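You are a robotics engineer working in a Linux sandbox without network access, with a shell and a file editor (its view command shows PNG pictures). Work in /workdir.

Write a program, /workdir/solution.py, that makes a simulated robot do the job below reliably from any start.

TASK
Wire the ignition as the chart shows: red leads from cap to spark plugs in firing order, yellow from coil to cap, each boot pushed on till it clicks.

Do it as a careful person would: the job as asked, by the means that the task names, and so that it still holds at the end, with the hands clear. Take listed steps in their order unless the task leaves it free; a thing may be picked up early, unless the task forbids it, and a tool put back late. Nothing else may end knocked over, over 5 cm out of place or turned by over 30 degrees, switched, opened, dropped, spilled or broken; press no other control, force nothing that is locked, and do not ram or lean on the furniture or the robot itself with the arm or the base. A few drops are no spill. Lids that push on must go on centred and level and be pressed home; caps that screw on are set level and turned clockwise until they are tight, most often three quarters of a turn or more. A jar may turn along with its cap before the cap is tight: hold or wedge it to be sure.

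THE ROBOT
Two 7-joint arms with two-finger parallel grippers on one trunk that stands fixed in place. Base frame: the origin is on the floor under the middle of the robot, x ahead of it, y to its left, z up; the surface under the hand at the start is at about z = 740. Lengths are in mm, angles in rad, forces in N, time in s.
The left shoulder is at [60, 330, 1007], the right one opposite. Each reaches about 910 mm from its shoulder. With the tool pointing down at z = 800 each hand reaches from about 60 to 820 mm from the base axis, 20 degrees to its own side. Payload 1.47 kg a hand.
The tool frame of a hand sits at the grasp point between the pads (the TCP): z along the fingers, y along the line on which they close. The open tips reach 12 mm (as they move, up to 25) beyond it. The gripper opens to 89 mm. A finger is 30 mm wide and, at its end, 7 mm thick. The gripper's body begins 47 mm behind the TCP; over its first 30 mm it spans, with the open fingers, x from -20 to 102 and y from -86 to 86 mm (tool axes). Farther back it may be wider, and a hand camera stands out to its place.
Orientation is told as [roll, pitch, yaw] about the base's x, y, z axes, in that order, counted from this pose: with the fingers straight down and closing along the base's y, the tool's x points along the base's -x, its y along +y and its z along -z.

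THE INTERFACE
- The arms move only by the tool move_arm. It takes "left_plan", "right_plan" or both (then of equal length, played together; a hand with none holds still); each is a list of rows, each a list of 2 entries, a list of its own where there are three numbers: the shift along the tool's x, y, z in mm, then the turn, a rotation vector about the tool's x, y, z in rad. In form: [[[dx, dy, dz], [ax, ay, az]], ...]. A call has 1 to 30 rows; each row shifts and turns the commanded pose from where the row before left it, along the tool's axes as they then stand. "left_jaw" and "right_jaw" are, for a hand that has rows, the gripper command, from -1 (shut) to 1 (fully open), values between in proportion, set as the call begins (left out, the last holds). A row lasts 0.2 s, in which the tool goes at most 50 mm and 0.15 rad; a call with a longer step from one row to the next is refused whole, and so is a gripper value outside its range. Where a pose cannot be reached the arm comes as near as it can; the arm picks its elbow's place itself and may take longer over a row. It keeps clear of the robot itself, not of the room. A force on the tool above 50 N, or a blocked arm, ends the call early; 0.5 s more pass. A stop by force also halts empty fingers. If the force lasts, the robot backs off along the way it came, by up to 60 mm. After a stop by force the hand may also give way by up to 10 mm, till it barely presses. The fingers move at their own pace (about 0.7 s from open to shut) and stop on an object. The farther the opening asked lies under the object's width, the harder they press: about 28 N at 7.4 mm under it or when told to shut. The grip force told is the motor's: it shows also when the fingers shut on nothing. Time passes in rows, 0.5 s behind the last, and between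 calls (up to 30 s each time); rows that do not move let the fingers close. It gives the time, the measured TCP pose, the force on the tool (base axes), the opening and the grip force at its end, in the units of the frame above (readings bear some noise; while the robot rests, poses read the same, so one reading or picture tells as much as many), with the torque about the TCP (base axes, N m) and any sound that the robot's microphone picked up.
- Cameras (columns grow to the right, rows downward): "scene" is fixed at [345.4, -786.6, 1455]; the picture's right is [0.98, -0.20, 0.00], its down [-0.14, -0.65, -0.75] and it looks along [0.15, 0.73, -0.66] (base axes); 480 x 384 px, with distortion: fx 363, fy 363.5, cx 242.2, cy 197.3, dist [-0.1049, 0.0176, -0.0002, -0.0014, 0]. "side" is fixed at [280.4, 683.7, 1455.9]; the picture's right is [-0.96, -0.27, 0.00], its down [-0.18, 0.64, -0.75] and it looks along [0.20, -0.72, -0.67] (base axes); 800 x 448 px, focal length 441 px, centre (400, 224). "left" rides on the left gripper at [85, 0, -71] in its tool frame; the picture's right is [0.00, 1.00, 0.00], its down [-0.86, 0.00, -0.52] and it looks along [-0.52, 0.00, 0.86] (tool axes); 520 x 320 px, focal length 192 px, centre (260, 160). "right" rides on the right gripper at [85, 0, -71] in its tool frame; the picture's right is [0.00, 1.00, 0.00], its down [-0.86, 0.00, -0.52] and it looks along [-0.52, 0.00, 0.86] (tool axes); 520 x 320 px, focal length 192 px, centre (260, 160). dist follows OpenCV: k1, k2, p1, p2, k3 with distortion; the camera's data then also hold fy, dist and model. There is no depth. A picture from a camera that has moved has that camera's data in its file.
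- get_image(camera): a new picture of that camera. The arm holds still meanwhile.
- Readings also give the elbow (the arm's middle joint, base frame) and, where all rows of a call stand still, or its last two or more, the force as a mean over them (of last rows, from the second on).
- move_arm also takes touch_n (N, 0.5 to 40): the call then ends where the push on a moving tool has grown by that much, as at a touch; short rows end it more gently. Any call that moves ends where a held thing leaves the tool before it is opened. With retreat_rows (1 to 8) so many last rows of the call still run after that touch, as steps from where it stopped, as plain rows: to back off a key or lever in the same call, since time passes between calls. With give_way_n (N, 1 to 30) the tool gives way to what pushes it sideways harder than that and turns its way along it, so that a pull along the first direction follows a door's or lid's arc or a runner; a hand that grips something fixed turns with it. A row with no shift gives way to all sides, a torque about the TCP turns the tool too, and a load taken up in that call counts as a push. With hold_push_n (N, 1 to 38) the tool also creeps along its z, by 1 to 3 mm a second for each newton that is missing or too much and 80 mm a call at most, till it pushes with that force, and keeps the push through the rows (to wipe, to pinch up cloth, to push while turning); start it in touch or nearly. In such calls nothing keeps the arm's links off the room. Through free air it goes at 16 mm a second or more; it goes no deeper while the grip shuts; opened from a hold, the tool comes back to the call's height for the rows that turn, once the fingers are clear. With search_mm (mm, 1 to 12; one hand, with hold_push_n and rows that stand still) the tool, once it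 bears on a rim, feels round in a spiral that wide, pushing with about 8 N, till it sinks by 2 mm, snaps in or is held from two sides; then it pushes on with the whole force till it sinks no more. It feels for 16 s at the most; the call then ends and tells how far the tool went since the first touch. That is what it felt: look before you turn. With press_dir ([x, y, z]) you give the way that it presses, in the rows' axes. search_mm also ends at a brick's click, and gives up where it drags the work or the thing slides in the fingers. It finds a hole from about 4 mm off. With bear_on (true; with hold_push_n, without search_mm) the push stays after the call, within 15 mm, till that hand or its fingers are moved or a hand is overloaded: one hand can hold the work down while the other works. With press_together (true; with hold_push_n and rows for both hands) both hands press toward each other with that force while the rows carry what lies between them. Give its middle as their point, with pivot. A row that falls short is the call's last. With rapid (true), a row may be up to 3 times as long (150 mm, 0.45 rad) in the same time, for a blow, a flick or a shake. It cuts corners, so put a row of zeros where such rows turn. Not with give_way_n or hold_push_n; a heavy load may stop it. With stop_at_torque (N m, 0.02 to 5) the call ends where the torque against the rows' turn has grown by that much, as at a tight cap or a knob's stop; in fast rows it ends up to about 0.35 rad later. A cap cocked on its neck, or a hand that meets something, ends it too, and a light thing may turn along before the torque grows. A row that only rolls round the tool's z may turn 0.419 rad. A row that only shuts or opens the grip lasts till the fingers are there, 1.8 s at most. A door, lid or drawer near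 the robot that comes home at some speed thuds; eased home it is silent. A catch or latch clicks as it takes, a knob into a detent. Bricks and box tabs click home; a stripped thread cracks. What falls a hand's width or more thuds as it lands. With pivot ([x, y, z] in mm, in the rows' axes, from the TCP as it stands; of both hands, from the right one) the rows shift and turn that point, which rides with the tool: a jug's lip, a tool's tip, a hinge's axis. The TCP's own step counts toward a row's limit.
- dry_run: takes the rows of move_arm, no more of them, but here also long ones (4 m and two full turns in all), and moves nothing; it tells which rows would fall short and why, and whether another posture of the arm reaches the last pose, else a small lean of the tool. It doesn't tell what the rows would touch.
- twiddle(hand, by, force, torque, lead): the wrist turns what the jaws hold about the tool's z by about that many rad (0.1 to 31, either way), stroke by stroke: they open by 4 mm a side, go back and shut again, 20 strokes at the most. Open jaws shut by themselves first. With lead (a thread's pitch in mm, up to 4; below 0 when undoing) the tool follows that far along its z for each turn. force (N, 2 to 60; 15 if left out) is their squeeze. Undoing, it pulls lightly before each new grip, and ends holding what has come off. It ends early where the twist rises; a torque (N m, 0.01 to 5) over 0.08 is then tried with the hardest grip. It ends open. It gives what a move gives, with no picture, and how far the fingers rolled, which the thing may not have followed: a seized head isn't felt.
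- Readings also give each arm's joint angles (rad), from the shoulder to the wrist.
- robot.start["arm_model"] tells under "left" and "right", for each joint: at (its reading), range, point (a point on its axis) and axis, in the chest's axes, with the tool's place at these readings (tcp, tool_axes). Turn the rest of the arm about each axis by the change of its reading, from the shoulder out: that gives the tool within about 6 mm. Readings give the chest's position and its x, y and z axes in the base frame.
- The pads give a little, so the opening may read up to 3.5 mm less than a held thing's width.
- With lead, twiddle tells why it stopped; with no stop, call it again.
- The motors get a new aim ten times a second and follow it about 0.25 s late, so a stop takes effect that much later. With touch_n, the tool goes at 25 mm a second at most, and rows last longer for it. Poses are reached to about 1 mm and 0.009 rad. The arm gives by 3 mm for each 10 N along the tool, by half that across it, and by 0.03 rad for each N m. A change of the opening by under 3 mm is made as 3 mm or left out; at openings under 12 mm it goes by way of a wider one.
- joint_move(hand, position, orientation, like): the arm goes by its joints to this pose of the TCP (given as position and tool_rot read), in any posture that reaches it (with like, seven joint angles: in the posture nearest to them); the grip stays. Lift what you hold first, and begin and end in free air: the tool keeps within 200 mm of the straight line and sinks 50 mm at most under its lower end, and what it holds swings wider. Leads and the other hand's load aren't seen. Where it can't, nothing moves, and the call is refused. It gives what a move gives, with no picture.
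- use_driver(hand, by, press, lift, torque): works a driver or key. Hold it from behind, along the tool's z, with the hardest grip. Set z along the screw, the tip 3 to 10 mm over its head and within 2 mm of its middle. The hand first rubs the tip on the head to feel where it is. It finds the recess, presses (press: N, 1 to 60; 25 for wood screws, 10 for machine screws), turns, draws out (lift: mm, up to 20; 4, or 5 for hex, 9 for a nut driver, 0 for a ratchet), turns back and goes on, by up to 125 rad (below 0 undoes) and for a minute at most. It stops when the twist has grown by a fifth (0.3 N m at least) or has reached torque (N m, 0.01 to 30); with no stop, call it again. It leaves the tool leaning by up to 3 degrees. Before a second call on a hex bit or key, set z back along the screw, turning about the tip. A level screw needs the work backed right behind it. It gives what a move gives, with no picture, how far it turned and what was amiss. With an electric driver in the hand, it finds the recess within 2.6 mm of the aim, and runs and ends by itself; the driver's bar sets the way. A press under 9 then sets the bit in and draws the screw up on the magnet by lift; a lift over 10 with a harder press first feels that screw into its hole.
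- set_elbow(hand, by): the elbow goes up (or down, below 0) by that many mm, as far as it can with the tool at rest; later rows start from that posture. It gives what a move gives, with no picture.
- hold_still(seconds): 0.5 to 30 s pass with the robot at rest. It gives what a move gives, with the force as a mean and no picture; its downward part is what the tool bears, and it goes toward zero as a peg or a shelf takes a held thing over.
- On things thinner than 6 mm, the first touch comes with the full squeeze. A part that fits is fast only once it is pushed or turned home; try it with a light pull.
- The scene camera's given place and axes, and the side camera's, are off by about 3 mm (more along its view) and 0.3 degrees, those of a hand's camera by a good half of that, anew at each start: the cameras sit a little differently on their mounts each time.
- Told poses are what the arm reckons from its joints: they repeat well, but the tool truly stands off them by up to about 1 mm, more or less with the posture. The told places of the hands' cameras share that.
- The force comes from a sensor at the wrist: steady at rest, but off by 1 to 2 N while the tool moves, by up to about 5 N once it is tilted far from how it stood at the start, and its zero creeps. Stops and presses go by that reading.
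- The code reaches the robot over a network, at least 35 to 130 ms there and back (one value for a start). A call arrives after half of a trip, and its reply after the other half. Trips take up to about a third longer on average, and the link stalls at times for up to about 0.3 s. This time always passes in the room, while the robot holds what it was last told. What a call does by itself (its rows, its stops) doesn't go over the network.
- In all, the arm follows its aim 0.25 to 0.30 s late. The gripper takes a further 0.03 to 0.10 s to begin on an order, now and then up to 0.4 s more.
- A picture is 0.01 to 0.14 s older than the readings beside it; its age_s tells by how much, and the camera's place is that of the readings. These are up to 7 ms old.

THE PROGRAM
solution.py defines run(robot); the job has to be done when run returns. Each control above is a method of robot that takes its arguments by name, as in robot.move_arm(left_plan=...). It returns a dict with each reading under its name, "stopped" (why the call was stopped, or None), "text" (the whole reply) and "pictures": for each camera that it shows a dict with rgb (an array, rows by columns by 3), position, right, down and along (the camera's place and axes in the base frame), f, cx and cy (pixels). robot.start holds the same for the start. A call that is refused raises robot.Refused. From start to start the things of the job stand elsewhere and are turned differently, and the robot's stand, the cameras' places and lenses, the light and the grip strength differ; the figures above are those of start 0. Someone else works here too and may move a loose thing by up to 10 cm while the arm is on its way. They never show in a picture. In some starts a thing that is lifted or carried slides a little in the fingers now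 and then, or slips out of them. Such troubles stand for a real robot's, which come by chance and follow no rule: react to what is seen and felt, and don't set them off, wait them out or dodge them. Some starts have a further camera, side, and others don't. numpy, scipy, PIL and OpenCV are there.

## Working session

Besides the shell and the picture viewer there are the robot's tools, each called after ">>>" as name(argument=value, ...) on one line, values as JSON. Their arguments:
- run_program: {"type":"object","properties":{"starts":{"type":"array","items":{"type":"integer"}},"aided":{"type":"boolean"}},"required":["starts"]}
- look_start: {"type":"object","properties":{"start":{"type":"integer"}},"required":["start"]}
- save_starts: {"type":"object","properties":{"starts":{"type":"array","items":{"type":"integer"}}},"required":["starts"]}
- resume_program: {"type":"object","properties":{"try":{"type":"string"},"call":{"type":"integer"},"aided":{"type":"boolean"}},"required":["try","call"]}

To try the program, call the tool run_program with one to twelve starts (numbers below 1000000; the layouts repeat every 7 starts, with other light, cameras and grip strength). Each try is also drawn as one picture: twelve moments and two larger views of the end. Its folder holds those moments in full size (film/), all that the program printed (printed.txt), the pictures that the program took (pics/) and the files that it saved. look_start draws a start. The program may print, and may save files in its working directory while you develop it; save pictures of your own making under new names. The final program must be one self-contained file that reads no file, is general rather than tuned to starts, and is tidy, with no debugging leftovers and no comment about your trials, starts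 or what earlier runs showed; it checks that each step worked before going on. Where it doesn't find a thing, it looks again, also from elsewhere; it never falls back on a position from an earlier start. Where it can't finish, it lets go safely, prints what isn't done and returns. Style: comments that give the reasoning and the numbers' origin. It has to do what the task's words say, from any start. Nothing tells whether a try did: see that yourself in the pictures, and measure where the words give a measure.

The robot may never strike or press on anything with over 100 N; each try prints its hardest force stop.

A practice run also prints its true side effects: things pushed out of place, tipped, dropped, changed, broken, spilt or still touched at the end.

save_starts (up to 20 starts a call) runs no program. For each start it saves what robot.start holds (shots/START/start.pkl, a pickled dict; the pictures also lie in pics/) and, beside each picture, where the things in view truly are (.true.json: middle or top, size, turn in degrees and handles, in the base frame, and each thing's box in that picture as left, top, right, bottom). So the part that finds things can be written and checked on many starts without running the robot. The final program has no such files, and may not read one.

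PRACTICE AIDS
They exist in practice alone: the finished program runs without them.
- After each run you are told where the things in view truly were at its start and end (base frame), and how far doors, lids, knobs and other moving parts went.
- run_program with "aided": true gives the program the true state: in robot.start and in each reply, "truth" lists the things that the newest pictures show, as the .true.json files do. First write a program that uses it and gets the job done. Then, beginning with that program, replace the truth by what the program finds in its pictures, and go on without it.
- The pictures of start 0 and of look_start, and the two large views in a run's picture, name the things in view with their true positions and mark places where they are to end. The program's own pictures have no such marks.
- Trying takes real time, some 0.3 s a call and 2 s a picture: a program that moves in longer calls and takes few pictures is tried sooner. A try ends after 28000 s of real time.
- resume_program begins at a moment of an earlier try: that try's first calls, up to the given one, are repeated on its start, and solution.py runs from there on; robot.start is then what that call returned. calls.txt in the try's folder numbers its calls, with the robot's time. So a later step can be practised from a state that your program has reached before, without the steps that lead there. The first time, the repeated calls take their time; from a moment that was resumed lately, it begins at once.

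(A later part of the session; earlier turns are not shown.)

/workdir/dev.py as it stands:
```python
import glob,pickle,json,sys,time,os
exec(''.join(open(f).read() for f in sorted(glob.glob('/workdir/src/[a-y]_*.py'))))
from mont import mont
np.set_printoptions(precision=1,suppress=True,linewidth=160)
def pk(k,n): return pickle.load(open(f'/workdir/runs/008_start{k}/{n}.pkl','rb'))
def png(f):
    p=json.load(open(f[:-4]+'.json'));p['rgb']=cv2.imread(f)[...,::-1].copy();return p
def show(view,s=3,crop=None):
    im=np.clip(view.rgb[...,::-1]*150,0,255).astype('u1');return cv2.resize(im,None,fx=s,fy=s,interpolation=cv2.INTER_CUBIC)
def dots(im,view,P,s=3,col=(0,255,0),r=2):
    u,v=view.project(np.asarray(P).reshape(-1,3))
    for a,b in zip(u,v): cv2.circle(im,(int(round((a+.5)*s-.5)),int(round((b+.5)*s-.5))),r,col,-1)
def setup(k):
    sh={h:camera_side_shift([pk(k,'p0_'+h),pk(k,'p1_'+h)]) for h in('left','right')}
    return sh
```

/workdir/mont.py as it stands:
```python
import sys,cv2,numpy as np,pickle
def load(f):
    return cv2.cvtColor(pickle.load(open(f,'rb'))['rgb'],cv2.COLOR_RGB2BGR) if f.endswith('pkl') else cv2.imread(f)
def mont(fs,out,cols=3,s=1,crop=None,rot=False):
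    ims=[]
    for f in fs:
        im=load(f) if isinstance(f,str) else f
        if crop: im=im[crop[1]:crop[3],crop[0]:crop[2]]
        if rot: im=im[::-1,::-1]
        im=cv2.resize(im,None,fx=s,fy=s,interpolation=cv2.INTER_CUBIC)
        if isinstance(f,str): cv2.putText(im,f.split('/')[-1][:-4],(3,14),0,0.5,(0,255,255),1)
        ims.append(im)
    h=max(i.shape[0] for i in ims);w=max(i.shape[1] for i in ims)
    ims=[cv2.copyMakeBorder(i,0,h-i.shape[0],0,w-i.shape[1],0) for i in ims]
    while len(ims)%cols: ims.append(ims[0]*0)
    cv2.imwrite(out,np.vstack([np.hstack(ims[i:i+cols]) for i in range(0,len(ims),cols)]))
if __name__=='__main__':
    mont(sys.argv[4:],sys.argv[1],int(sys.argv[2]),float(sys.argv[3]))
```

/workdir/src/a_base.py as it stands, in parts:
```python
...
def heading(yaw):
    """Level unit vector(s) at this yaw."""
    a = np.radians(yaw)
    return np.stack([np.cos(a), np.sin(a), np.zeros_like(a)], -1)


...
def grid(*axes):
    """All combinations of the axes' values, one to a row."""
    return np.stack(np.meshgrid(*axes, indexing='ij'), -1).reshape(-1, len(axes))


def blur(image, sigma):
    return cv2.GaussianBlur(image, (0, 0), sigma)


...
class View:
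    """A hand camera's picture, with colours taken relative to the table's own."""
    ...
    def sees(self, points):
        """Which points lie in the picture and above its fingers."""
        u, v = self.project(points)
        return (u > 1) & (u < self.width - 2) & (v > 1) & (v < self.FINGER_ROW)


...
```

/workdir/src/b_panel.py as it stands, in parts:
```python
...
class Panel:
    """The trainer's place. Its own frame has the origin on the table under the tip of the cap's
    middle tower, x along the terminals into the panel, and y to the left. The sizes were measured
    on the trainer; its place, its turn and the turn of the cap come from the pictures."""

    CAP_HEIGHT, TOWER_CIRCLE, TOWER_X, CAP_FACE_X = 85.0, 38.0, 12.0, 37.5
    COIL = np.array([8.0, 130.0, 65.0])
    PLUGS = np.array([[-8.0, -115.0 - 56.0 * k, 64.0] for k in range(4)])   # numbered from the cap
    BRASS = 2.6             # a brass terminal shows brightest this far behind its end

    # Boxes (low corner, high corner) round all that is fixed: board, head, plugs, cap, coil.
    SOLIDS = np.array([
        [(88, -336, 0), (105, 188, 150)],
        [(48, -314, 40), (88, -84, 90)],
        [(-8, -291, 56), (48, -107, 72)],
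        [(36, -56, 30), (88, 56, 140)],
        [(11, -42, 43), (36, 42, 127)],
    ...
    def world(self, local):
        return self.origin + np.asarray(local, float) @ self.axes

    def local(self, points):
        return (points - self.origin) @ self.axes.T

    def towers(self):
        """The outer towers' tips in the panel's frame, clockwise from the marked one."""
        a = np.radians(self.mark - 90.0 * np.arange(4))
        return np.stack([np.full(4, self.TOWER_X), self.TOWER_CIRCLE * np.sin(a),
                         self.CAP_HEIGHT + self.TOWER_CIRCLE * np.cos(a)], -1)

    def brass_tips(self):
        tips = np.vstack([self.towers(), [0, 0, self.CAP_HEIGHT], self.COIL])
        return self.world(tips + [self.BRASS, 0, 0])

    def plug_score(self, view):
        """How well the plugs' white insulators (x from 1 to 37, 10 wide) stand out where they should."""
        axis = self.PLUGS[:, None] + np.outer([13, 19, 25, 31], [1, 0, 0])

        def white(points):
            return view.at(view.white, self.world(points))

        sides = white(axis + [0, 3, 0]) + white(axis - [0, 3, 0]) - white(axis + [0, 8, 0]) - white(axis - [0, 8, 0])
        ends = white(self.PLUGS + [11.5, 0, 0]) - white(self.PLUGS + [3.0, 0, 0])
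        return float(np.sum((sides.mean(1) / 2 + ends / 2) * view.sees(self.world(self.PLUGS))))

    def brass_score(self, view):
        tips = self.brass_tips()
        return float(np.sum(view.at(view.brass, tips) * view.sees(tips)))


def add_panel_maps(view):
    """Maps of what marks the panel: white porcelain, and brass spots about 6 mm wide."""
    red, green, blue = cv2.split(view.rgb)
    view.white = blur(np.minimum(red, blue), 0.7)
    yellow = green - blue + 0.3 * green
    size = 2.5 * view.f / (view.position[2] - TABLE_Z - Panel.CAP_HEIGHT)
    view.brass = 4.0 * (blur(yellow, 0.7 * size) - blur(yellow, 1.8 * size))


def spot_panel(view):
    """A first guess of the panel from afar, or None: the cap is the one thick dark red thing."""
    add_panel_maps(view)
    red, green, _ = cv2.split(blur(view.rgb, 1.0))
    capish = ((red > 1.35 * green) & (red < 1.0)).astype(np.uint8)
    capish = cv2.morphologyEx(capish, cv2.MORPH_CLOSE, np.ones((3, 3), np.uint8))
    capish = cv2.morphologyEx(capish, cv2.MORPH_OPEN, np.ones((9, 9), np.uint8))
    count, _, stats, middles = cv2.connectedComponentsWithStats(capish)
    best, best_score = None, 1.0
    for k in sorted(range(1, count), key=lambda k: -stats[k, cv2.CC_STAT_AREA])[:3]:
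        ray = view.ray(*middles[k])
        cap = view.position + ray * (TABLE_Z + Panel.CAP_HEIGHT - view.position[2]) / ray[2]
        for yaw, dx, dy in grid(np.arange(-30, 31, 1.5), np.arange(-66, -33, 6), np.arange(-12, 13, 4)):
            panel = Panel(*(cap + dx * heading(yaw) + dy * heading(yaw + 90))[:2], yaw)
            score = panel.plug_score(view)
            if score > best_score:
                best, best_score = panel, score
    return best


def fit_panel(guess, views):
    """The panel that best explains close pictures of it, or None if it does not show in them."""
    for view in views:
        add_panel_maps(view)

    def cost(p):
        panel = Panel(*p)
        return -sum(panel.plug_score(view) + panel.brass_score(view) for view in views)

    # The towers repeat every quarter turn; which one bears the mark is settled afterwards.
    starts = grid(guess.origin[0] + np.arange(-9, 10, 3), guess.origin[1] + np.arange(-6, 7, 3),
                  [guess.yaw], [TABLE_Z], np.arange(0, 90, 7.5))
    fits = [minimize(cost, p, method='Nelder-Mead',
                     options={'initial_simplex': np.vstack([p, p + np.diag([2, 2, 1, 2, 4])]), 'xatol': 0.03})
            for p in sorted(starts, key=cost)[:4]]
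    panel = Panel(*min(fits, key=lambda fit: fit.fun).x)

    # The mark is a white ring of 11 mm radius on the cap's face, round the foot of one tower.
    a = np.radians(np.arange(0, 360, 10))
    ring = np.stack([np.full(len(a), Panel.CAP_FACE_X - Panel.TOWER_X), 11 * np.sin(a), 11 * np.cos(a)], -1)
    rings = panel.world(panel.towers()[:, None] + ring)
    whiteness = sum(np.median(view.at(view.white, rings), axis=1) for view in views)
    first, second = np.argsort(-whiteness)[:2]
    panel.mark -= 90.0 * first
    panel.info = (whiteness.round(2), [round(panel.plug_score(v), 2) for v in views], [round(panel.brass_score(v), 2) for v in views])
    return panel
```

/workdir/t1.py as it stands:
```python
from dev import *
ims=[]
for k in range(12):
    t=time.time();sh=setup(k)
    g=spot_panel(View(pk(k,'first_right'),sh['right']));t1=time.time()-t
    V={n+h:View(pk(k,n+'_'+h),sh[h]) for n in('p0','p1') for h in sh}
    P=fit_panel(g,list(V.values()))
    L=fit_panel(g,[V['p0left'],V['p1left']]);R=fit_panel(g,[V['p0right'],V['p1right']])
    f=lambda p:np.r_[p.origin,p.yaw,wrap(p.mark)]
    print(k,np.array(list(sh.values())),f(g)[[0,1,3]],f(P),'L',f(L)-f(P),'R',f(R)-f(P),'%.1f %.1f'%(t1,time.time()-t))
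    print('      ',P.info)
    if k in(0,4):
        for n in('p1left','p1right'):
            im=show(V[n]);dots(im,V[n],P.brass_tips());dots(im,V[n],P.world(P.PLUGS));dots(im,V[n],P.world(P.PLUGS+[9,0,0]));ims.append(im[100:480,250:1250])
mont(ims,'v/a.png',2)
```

```bash
cd /workdir; python3 - <<'E'
s=open('src/b_panel.py').read()
a=s.index("    def brass_tips(self):");b=s.index("    def plug_score")
s=s[:a]+s[b:]
a=s.index("    def brass_score");b=s.index("def add_panel_maps")
s=s[:a]+'''    def body_score(self, view):
        """How well the dark cap (108 wide) and coil (50 wide) stand out along their flanks."""
        flanks = np.array([[x, y + side * half, z] for y, z, half in ((0, self.CAP_HEIGHT, 54), (*self.COIL[1:], 25))
                           for x in (48, 60) for side in (1, -1)], float)
        out = np.outer([4, -4] * 4, [0, 1, 0])
        return float(np.mean(view.at(view.white, self.world(flanks + out)) - view.at(view.white, self.world(flanks - out))))

    def brass_score(self, view, tips):
        spots = self.world(np.asarray(tips) + [self.BRASS, 0, 0])
        return float(np.sum(view.at(view.brass, spots) * view.sees(spots)))

    def score(self, view, with_towers=False):
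        tips = [self.MIDDLE, self.COIL] + list(self.towers() if with_towers else [])
        return self.plug_score(view) + 4 * self.body_score(view) + self.brass_score(view, tips)


'''+s[b:]
s=s.replace("""    COIL = np.array""","""    MIDDLE = np.array([0.0, 0.0, CAP_HEIGHT])
    COIL = np.array""")
s=s.replace("score = panel.plug_score(view)\n","score = panel.score(view)\n")
a=s.index("    def cost(p):");b=s.index("    # The mark is a white")
s=s[:a]+'''    def cost(p, with_towers=False):
        return -sum(Panel(*p).score(view, with_towers) for view in views)

    def descend(p, with_towers):
        simplex = np.vstack([p, p + np.diag([2, 2, 1, 2, 4][:len(p)])])
        return minimize(cost, p, (with_towers,), 'Nelder-Mead', options={'initial_simplex': simplex, 'xatol': 0.03})

    starts = grid(guess.origin[0] + np.arange(-12, 13, 4), guess.origin[1] + np.arange(-6, 7, 3),
                  guess.yaw + np.arange(-4.5, 5, 1.5), [TABLE_Z])
    place = min((descend(p, False) for p in sorted(starts, key=cost)[:4]), key=lambda fit: fit.fun).x
    # The towers repeat every quarter turn; which one bears the mark is settled afterwards.
    turned = min((np.append(place, turn) for turn in range(0, 90, 3)), key=lambda p: cost(p, True))
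    panel = Panel(*descend(turned, True).x)

'''+s[b:]
s=s.replace("[round(panel.brass_score(v), 2) for v in views]","[round(panel.score(v,True), 2) for v in views]")
open('src/b_panel.py','w').write(s)
s=open('t1.py').read().replace("P.brass_tips()","P.world(np.vstack([P.towers(),P.MIDDLE,P.COIL])+[2.6,0,0])")
open('t1.py','w').write(s)
E
python3 t1.py
```

```text
0 [-2.4 -0.8] [560.9  21.8   1.5] [558.9  25.1 741.4   1.4  22. ] L [ 0.1 -0.1 -0.4  0.  -0.2] R [-0.3 -0.3  1.  -0.5  0.1] 1.8 4.7
       (array([2.4, 0.8, 0.7, 0.8], dtype=float32), [2.21, 3.06, 3.06, 4.53], [8.33, 8.02, 8.48, 8.23])
1 [-2.   0.3] [573.4  23.4  -3. ] [558.5  24.5 742.6   1.   22. ] L [ 1.9 -0.7 -1.2  0.5 -0.5] R [-0.6  0.2  0.4  0.1 -0.1] 1.7 4.2
       (array([1.8, 0.8, 0.6, 0.8], dtype=float32), [1.99, 3.07, 3.07, 4.6], [6.16, 7.43, 7.73, 7.4])
2 [0.3 1.1] [558.2  21.5   0. ] [558.6  24.8 741.5   0.5  21.7] L [-1.  -0.6 -0.4  1.1 -0.5] R [-0.8 -1.9  3.1 -0.3  0.2] 1.7 4.6
       (array([2. , 0.7, 0.7, 0.7], dtype=float32), [2.48, 2.98, 3.61, 5.31], [7.86, 7.47, 8.82, 8.43])
3 [1.4 0.6] [562.9  24.    0. ] [561.5  26.3 740.8   0.3  21.9] L [-0.7 -0.7 -0.3  1.1 -0.4] R [-0.2 -1.5  1.9  0.7 -0. ] 1.8 4.7
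       (array([2.4, 0.7, 0.6, 0.7], dtype=float32), [2.35, 3.39, 3.48, 5.57], [7.89, 8.24, 9.62, 9.25])
4 [0.3 0.7] [572.4  22.7  -3. ] [561.1  24.6 740.5   0.5  21.9] L [-0.8 -0.   0.4  0.7 -0.1] R [ 0.2 -0.7  1.2 -0.1 -0. ] 1.8 4.5
       (array([2.8, 0.8, 0.7, 0.8], dtype=float32), [2.23, 3.15, 3.07, 4.88], [7.84, 7.97, 9.14, 8.41])
5 [ 0.3 -0.4] [562.5  24.2   0. ] [559.6  25.  741.8   1.5  21.8] L [-1.  -0.1  0.1 -0.1  0.1] R [ 1.4  1.2 -0.9 -1.1  0.2] 1.8 4.7
       (array([2.2, 0.8, 0.7, 0.9], dtype=float32), [1.75, 3.27, 2.35, 4.46], [6.83, 6.89, 7.26, 7.81])
6 [-0.8  0.3] [601.6  81.3  -9. ] [591.2  82.7 741.3  -7.   17. ] L [-0.1 -0.8 -0.6  0.1  2.4] R [-14.3   1.   -4.1   4.1 -10.2] 1.8 4.6
       (array([2.5, 1.6, 0.8, 2.3], dtype=float32), [2.03, 1.73, 2.65, 3.08], [1.84, 1.57, 3.79, 2.96])
7 [-0.4  0.3] [558.   26.7   1.5] [559.5  26.1 739.8   0.3  22. ] L [-0.5  0.1  0.1  0.2 -0.1] R [-0.6 -0.9  1.3  0.1  0.1] 1.7 4.5
       (array([2.6, 0.7, 0.6, 0.7], dtype=float32), [2.48, 3.49, 3.66, 5.22], [7.87, 7.99, 8.94, 8.82])
8 [-0.8  0.4] [558.7  27.2   1.5] [558.7  24.5 741.8   0.5  21.8] L [ 0.4 -0.3  0.2  0.8 -0.5] R [-0.  -0.   0.  -0.1  0. ] 1.8 4.5
       (array([2.5, 0.7, 0.7, 0.8], dtype=float32), [1.54, 3.74, 2.04, 5.42], [7.15, 8.8, 7.75, 8.97])
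9 [ 0.6 -0.7] [558.  24.   0.] [559.2  25.6 741.3   1.1  21.5] L [ 0.9 -0.8 -0.7  0.8  0.5] R [-0.3  0.2  0.2 -0.8  0.2] 1.6 4.5
       (array([2.3, 0.8, 0.7, 0.8], dtype=float32), [2.07, 2.45, 3.02, 3.14], [7.39, 6.92, 8.12, 6.61])
10 [1.1 1.1] [559.6  21.1   0. ] [558.1  23.2 741.6   0.5  21.9] L [ 0.9 -0.9 -1.2 -0.4 -0. ] R [ 0.6  1.3 -0.6 -0.2  0.3] 1.7 4.5
       (array([2.4, 0.8, 0.7, 0.8], dtype=float32), [1.99, 3.28, 3.06, 4.59], [7.33, 7.43, 8.58, 8.03])
11 [1.6 0.3] [559.   25.3   1.5] [559.   24.2 742.6   0.4  21.9] L [-0.4 -0.4  0.9  0.3 -0. ] R [ 1.   1.9 -1.9 -0.2  0.1] 1.7 4.4
       (array([2.5, 0.8, 0.7, 0.8], dtype=float32), [1.89, 3.2, 2.84, 4.96], [7.04, 7.82, 8.23, 8.42])
```

View /workdir/v/a.png

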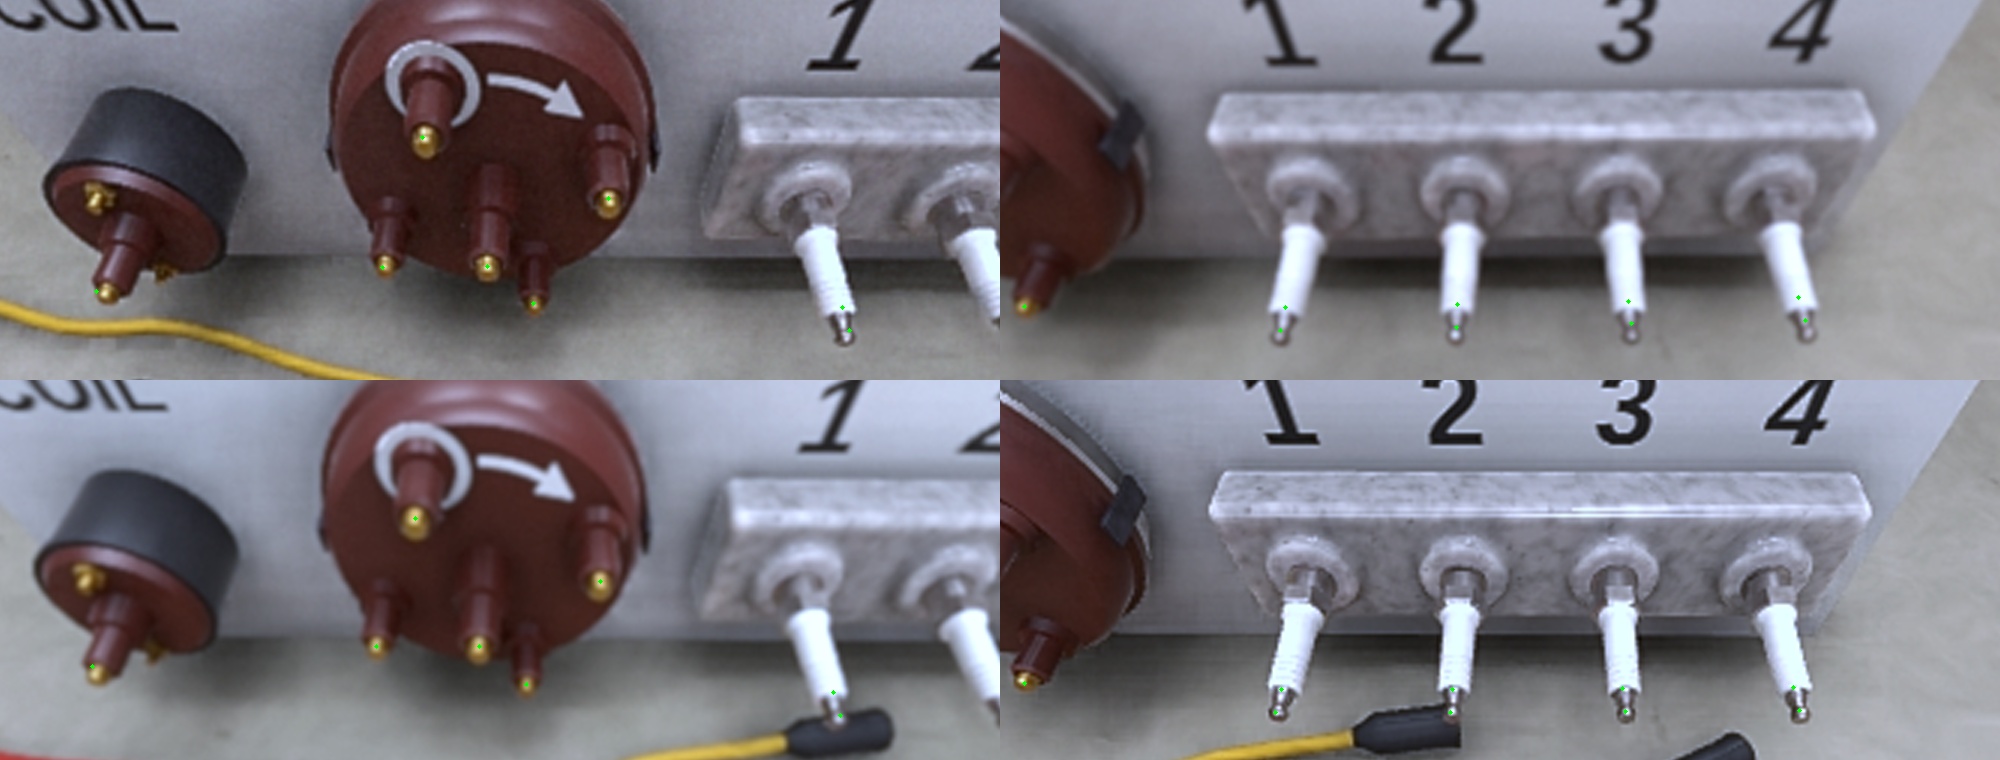

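```bash
cd /workdir; cat > t2.py <<'E'
from dev import *
out=[]
for k in range(12):
    sh=setup(k)
    V=[View(pk(k,n+'_'+h),sh[h]) for n in('p0','p1') for h in sh]
    for v in V: add_panel_maps(v)
    P=Panel(559.5,25,0,740,22)
    row=[]
    def opt(f,p0):
        G=p0+grid(*[np.arange(-6,6.1,1.)]*3);p=G[np.argmax(f(G))]
        G=p+grid(*[np.arange(-1,1.1,.2)]*3);return G[np.argmax(f(G))]
    for t in np.vstack([P.towers(),P.MIDDLE,P.COIL]):
        row.append(opt(lambda G:sum(v.at(v.brass,G)*v.sees(G) for v in V),P.world(t+[2.6,0,0])))
    for t in P.PLUGS:
        def f(G):
            s=0
            for v in V:
                w=lambda d:v.at(v.white,G+d)
                for x in(4,10,16,22): s=s+(w([x,3.5,0])+w([x,-3.5,0])-w([x,7,0])-w([x,-7,0]))/8*v.sees(G)
                s=s+(w([2,0,0])-w([-2,0,0]))/2*v.sees(G)
            return s
        row.append(opt(f,P.world(t+[7,0,0])))
    out.append(row)
A=np.array(out);print(np.median(A,0),A.std(0));print('rel');B=A-A[:,4:5];print(np.c_[np.median(B,0),B.std(0)])
print(A[:,6:,0].mean(1)-A[:,:6,0].mean(1))
v=View(pk(6,'first_right'),0);add_panel_maps(v)
red, green, _ = cv2.split(blur(v.rgb, 1.0));c=((red > 1.35 * green) & (red < 1.0)).astype(np.uint8)
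mont([show(v,2)[:300,:700],cv2.resize(c*255,None,fx=2,fy=2)[:300,:700,None].repeat(3,2)],'v/a.png',2)
E
python3 t2.py
```

```text
[[ 574.2   39.3  861. ]
 [ 574.2  -10.1  840.7]
 [ 575.    11.6  790.2]
 [ 573.9   60.3  812.5]
 [ 561.7   25.1  826.7]
 [ 567.3  154.   806.1]
 [ 562.2  -89.6  804.3]
 [ 562.2 -146.   805. ]
 [ 561.7 -201.   805.6]
 [ 562.9 -257.4  805.8]] [[0.9 1.  1. ]
 [1.  0.8 1. ]
 [1.5 1.  1.4]
 [1.2 1.  1.3]
 [1.2 0.9 1.1]
 [1.6 3.3 2.3]
 [1.3 0.7 1.4]
 [1.2 0.9 1.5]
 [1.4 1.3 1.7]
 [1.5 2.3 1.7]]
rel
[[  12.1   14.3   34.8    0.7    0.3    0.8]
 [  12.2  -35.    13.9    0.4    0.3    0.3]
 [  13.3  -13.5  -36.3    0.6    0.3    0.8]
 [  12.    35.4  -14.2    0.4    0.4    0.5]
 [   0.     0.     0.     0.     0.     0. ]
 [   5.6  129.1  -20.8    1.1    2.9    1.9]
 [   0.6 -114.8  -22.     1.     0.6    1.1]
 [   0.1 -170.9  -21.2    1.     1.1    1.1]
 [  -0.4 -226.   -20.6    1.4    1.6    1.5]
 [   0.2 -282.3  -20.8    1.3    2.6    1.9]]
[ -8.5  -8.1  -8.8  -8.9  -9.3  -9.5 -11.4  -8.6  -9.8  -8.6  -9.5  -9.5]
```

View /workdir/v/a.png

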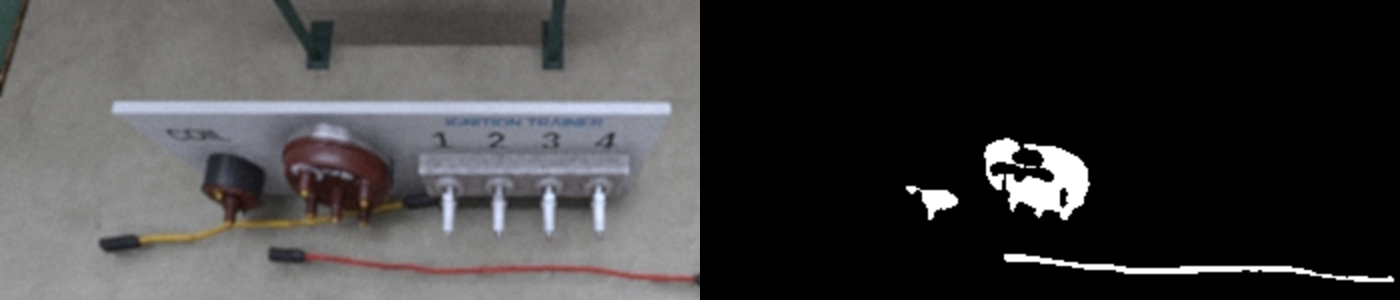

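```bash
cd /workdir; python3 - <<'E'
s=open('src/b_panel.py').read()
s=s.replace("COIL = np.array([8.0, 130.0, 65.0])","COIL = np.array([6.0, 130.0, 65.0])").replace("[[-8.0, -115.0 - 56.0 * k, 64.0]","[[-9.0, -115.0 - 56.0 * k, 64.7]")
s=s.replace("BRASS = 2.6             # a brass terminal shows brightest this far behind its end","BRASS = np.array([2.6, 0.0, 0.8])       # where a brass terminal shows brightest, from its end")
s=s.replace("np.asarray(tips) + [self.BRASS, 0, 0]","np.asarray(tips) + self.BRASS")
s=s.replace("(x from 1 to 37, 10 wide)","(10 wide, from 11.5 behind the tip)").replace("np.outer([13, 19, 25, 31], [1, 0, 0])","np.outer([15, 21, 27, 33], [1, 0, 0])")
s=s.replace("white(axis + [0, 3, 0]) + white(axis - [0, 3, 0]) - white(axis + [0, 8, 0]) - white(axis - [0, 8, 0])","sum(white(axis + [0, 3.5 * s, 0]) - white(axis + [0, 7 * s, 0]) for s in (1, -1))")
s=s.replace("white(self.PLUGS + [11.5, 0, 0]) - white(self.PLUGS + [3.0, 0, 0])","white(self.PLUGS + [13.5, 0, 0]) - white(self.PLUGS + [9.5, 0, 0])")
a=s.index("    capish = ((red");b=s.index("def fit_panel")
s=s[:a]+'''    capish = blur(((red > 1.35 * green) & (red < 1.0)).astype(np.float32), 8.0)
    best, best_score = None, 2.5
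    for v, u in np.argwhere((capish > 0.35) & (capish == cv2.dilate(capish, np.ones((25, 25)))))[:4]:
        ray = view.ray(u, v)
        cap = view.position + ray * (TABLE_Z + Panel.CAP_HEIGHT - view.position[2]) / ray[2]
        for yaw, dx, dy in grid(np.arange(-30, 31, 1.5), np.arange(-72, -35, 6), np.arange(-12, 25, 4)):
            panel = Panel(*(cap + dx * heading(yaw) + dy * heading(yaw + 90))[:2], yaw)
            score = panel.score(view)
            if score > best_score:
                best, best_score = panel, score
    best.info = (best_score, best.local(cap))
    return best


'''+s[b:]
open('src/b_panel.py','w').write(s)
s=open('t1.py').read().replace("print('      ',P.info)","print('      ',P.info[2],g.info, f(spot_panel(View(pk(k,'first_left'),sh['left']))))")
open('t1.py','w').write(s)
E
python3 t1.py
```

```text
Traceback (most recent call last):
  File "/workdir/t1.py", line 5, in <module>
    g=spot_panel(View(pk(k,'first_right'),sh['right']));t1=time.time()-t
  File "<string>", line 225, in spot_panel
AttributeError: 'NoneType' object has no attribute 'local'
```

```bash
cd /workdir; sed -i 's/best, best_score = None, 2.5/best, best_score = None, 1.0/' src/b_panel.py; python3 t1.py
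```

```text
0 [-2.4 -0.8] [561.   25.5   3. ] [559.2  25.4 740.5   0.2  21.8] L [-0.3 -0.3 -0.5  0.1  0.4] R [ 0.1 -0.1  0.4  0.1  0.4] 1.9 4.5
       [7.72, 7.42, 7.82, 7.37] (2.327754497528076, array([ 31.2, 107.6,  85. ])) [541.5  58.6 740.   -7.5   0. ]
1 [-2.   0.3] [558.8  24.7   1.5] [558.7  25.  741.7   0.3  21.8] L [ 1.9 -1.2 -1.6 -0.2  0.7] R [-0.2  0.6 -0.5 -0.1  0.2] 1.8 4.4
       [6.07, 6.82, 6.35, 6.12] (2.4275771379470825, array([ 25.9, 110.9,  85. ])) [541.2  16.1 740.   25.5   0. ]
2 [0.3 1.1] [558.6  24.4   0. ] [558.3  24.7 741.   -0.1  21.8] L [-0.3 -0.3 -0.8  0.2 -0. ] R [ 0.6 -0.4  1.7 -0.3  0. ] 1.8 4.2
       [7.36, 6.85, 7.97, 7.37] (2.8234462067484856, array([ 27.2, 108.4,  85. ])) [515.7 131.2 740.   10.5   0. ]
3 [1.4 0.6] [564.1  26.    0. ] [561.5  26.3 740.    0.   22. ] L [-0.8 -0.3 -0.2  0.1 -0.3] R [ 0.8  0.1  0.7 -0.2 -0.1] 1.8 4.5
       [7.4, 7.85, 9.0, 8.4] (3.1758880019187927, array([ 24.4, 108.4,  85. ])) [568.   66.8 740.  -30.    0. ]
4 [0.3 0.7] [560.  24.   0.] [561.1  24.7 739.7   0.2  22.1] L [-0.8  0.2  0.2  0.  -0.1] R [ 0.8 -0.2  0.7 -0.3 -0.2] 1.9 4.5Traceback (most recent call last):
  File "/workdir/t1.py", line 11, in <module>
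    print('      ',P.info[2],g.info, f(spot_panel(View(pk(k,'first_left'),sh['left']))))
                                       ~~~~~~~~~~^^^^^^^^^^^^^^^^^^^^^^^^^^^^^^^^^^^^^
  File "<string>", line 225, in spot_panel
AttributeError: 'NoneType' object has no attribute 'local'
```

```bash
cd /workdir; python3 - <<'E'
s=open('src/b_panel.py').read()
a=s.index("        sides = sum(");b=s.index("        return float(np.sum((sides")
s=s[:a]+'''        off = view.panel_pixel * 1.2 + 1.0      # probes lie this far to each side of an edge
        sides = sum(white(axis + [0, s * (5 - off), 0]) - white(axis + [0, s * (5 + off), 0]) for s in (1, -1))
        ends = white(self.PLUGS + [11.5 + off, 0, 0]) - white(self.PLUGS + [11.5 - off, 0, 0])
'''+s[b:]
s=s.replace("""    size = 2.5 * view.f / (view.position[2] - TABLE_Z - Panel.CAP_HEIGHT)
""","""    view.panel_pixel = (view.position[2] - TABLE_Z - Panel.CAP_HEIGHT) / view.f     # mm
    size = 2.5 / view.panel_pixel
""")
a=s.index("def spot_panel");b=s.index("def fit_panel")
s=s[:a]+'''def spot_panel(views):
    """A first guess of the panel from afar, or None. The cap is the largest dark red thing."""
    for view in views:
        add_panel_maps(view)
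    guesses = []
    for view in views:
        red, green, _ = cv2.split(blur(view.rgb, 1.0))
        capish = blur(((red > 1.35 * green) & (red < 1.0)).astype(np.float32), 10.0)
        ray = view.ray(*cv2.minMaxLoc(capish)[3])
        cap = view.position + ray * (TABLE_Z + Panel.CAP_HEIGHT - view.position[2]) / ray[2]
        guesses += [Panel(*(cap + dx * heading(yaw) + dy * heading(yaw + 90))[:2], yaw)
                    for yaw, dx, dy in grid(np.arange(-30, 31, 2), np.arange(-66, -29, 6), np.arange(-16, 17, 4))]
    scores = [sum(panel.score(view) for view in views) for panel in guesses]
    best = guesses[np.argmax(scores)]
    best.info = (max(scores), best.local(cap), np.percentile(scores, 95))
    return best


'''+s[b:]
open('src/b_panel.py','w').write(s)
s=open('t1.py').read().replace(", f(spot_panel(View(pk(k,'first_left'),sh['left'])))","").replace("spot_panel(View(pk(k,'first_right'),sh['right']))","spot_panel([View(pk(k,'first_'+h),sh[h]) for h in sh])")
open('t1.py','w').write(s)
E
python3 t1.py
```

```text
0 [-2.4 -0.8] [559.8  24.1   0. ] [559.   25.3 740.5   0.2  22.1] L [-0.4 -0.1 -0.2 -0.1  0.1] R [ 0.1 -0.1  0.7  0.   0. ] 2.5 5.3
       [8.01, 7.72, 7.91, 7.38] (7.6943826377391815, array([ 48., -16.,  85.]), np.float64(1.6801871564239264))
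1 [-2.   0.3] [559.3  26.2   0. ] [558.6  24.9 741.9   0.3  21.8] L [ 1.7 -1.  -1.4 -0.3  0.8] R [-0.1  0.9 -0.6 -0.1  0.4] 2.6 5.4
       [6.33, 7.15, 6.45, 6.07] (7.527535110712051, array([ 48., -16.,  85.]), np.float64(1.7562399744056165))
2 [0.3 1.1] [558.6  24.6   0. ] [558.3  24.7 741.1  -0.1  21.9] L [-0.6 -0.3 -0.7  0.2 -0.2] R [ 0.5 -0.4  1.6 -0.3 -0.1] 2.4 5.1
       [7.69, 7.26, 8.07, 7.45] (8.572865679860115, array([ 48., -16.,  85.]), np.float64(2.181318601593375))
3 [1.4 0.6] [564.1  26.2   0. ] [561.5  26.2 740.1  -0.   21.8] L [-0.8 -0.4 -0.1  0.1 -0.2] R [ 1.   0.3  0.2 -0.2  0.2] 2.6 5.3
       [7.77, 8.15, 9.04, 8.4] (8.090679697692394, array([ 48., -16.,  85.]), np.float64(2.053915797267109))
4 [0.3 0.7] [560.1  24.2   0. ] [561.1  24.6 739.8   0.2  22.1] L [-0.9  0.3  0.3  0.  -0. ] R [ 0.9 -0.2  0.6 -0.2 -0.2] 2.5 5.1
       [7.63, 7.88, 8.28, 7.49] (8.315373599529266, array([ 48., -16.,  85.]), np.float64(1.782960370182991))
5 [ 0.3 -0.4] [563.   24.5   0. ] [559.8  25.3 740.6   0.4  22.1] L [-1.1 -0.3  0.3 -0.1  0. ] R [ 1.7  1.1 -0.8  0.  -0.2] 2.5 5.3
       [6.46, 6.54, 6.43, 7.06] (6.270021855831146, array([ 48., -12.,  85.]), np.float64(1.9921403862535954))
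6 [-0.8  0.3] [559.1  27.4   0. ] [560.6  25.1 738.3  -0.   21.5] L [-1.3 -0.   1.1 -0.4  0.1] R [ 1.9  1.5 -2.   0.   0.1] 2.4 5.4
       [5.48, 5.94, 7.31, 6.1] (7.913747996091843, array([ 47. , -19.3,  85. ]), np.float64(1.4703215807676315))
7 [-0.4  0.3] [558.7  27.7   0. ] [559.4  26.1 739.5   0.   22.1] L [-0.5  0.2  0.1  0.1  0. ] R [-0.  -0.6  0.6  0.1 -0. ] 2.6 5.5
       [7.85, 8.02, 8.26, 7.79] (8.721417337656021, array([ 48., -16.,  85.]), np.float64(2.1732435822486877))
8 [-0.8  0.4] [558.8  24.9   0. ] [558.9  24.5 741.1   0.1  22.1] L [-0.1  0.  -0.1  0.1 -0.2] R [ 0.2  0.1  0.1 -0.1 -0.2] 2.5 5.4
       [7.05, 8.61, 7.23, 8.04] (7.088864199817181, array([ 48.8, -11.5,  85. ]), np.float64(1.828905576840043))
9 [ 0.6 -0.7] [558.  26.   0.] [559.4  25.7 740.5   0.3  21.9] L [ 0.7 -0.5 -0.6  0.   0.2] R [-0.4  0.3  0.1 -0.3 -0.2] 2.5 5.4
       [7.28, 6.71, 7.29, 5.83] (7.289228968322277, array([ 48., -16.,  85.]), np.float64(1.967022345867008))
10 [1.1 1.1] [559.2  23.2   0. ] [558.4  23.4 741.   -0.1  21.9] L [ 0.8 -0.9 -1.2 -0.1  0.3] R [ 0.6  1.4 -1.2  0.1  0.2] 2.6 5.4
       [7.19, 7.01, 7.69, 6.83] (8.258816294372082, array([ 47.3, -14.7,  85. ]), np.float64(1.9614316746592522))
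11 [1.6 0.3] [559.8  24.3   0. ] [559.1  24.2 741.9   0.1  21.9] L [-0.4 -0.3  0.9  0.   0.1] R [ 0.5  0.9 -1.1  0.1  0.3] 2.6 5.5
       [6.76, 7.68, 7.52, 7.43] (7.66850620508194, array([ 48., -12.,  85.]), np.float64(1.8359633181244135))
```

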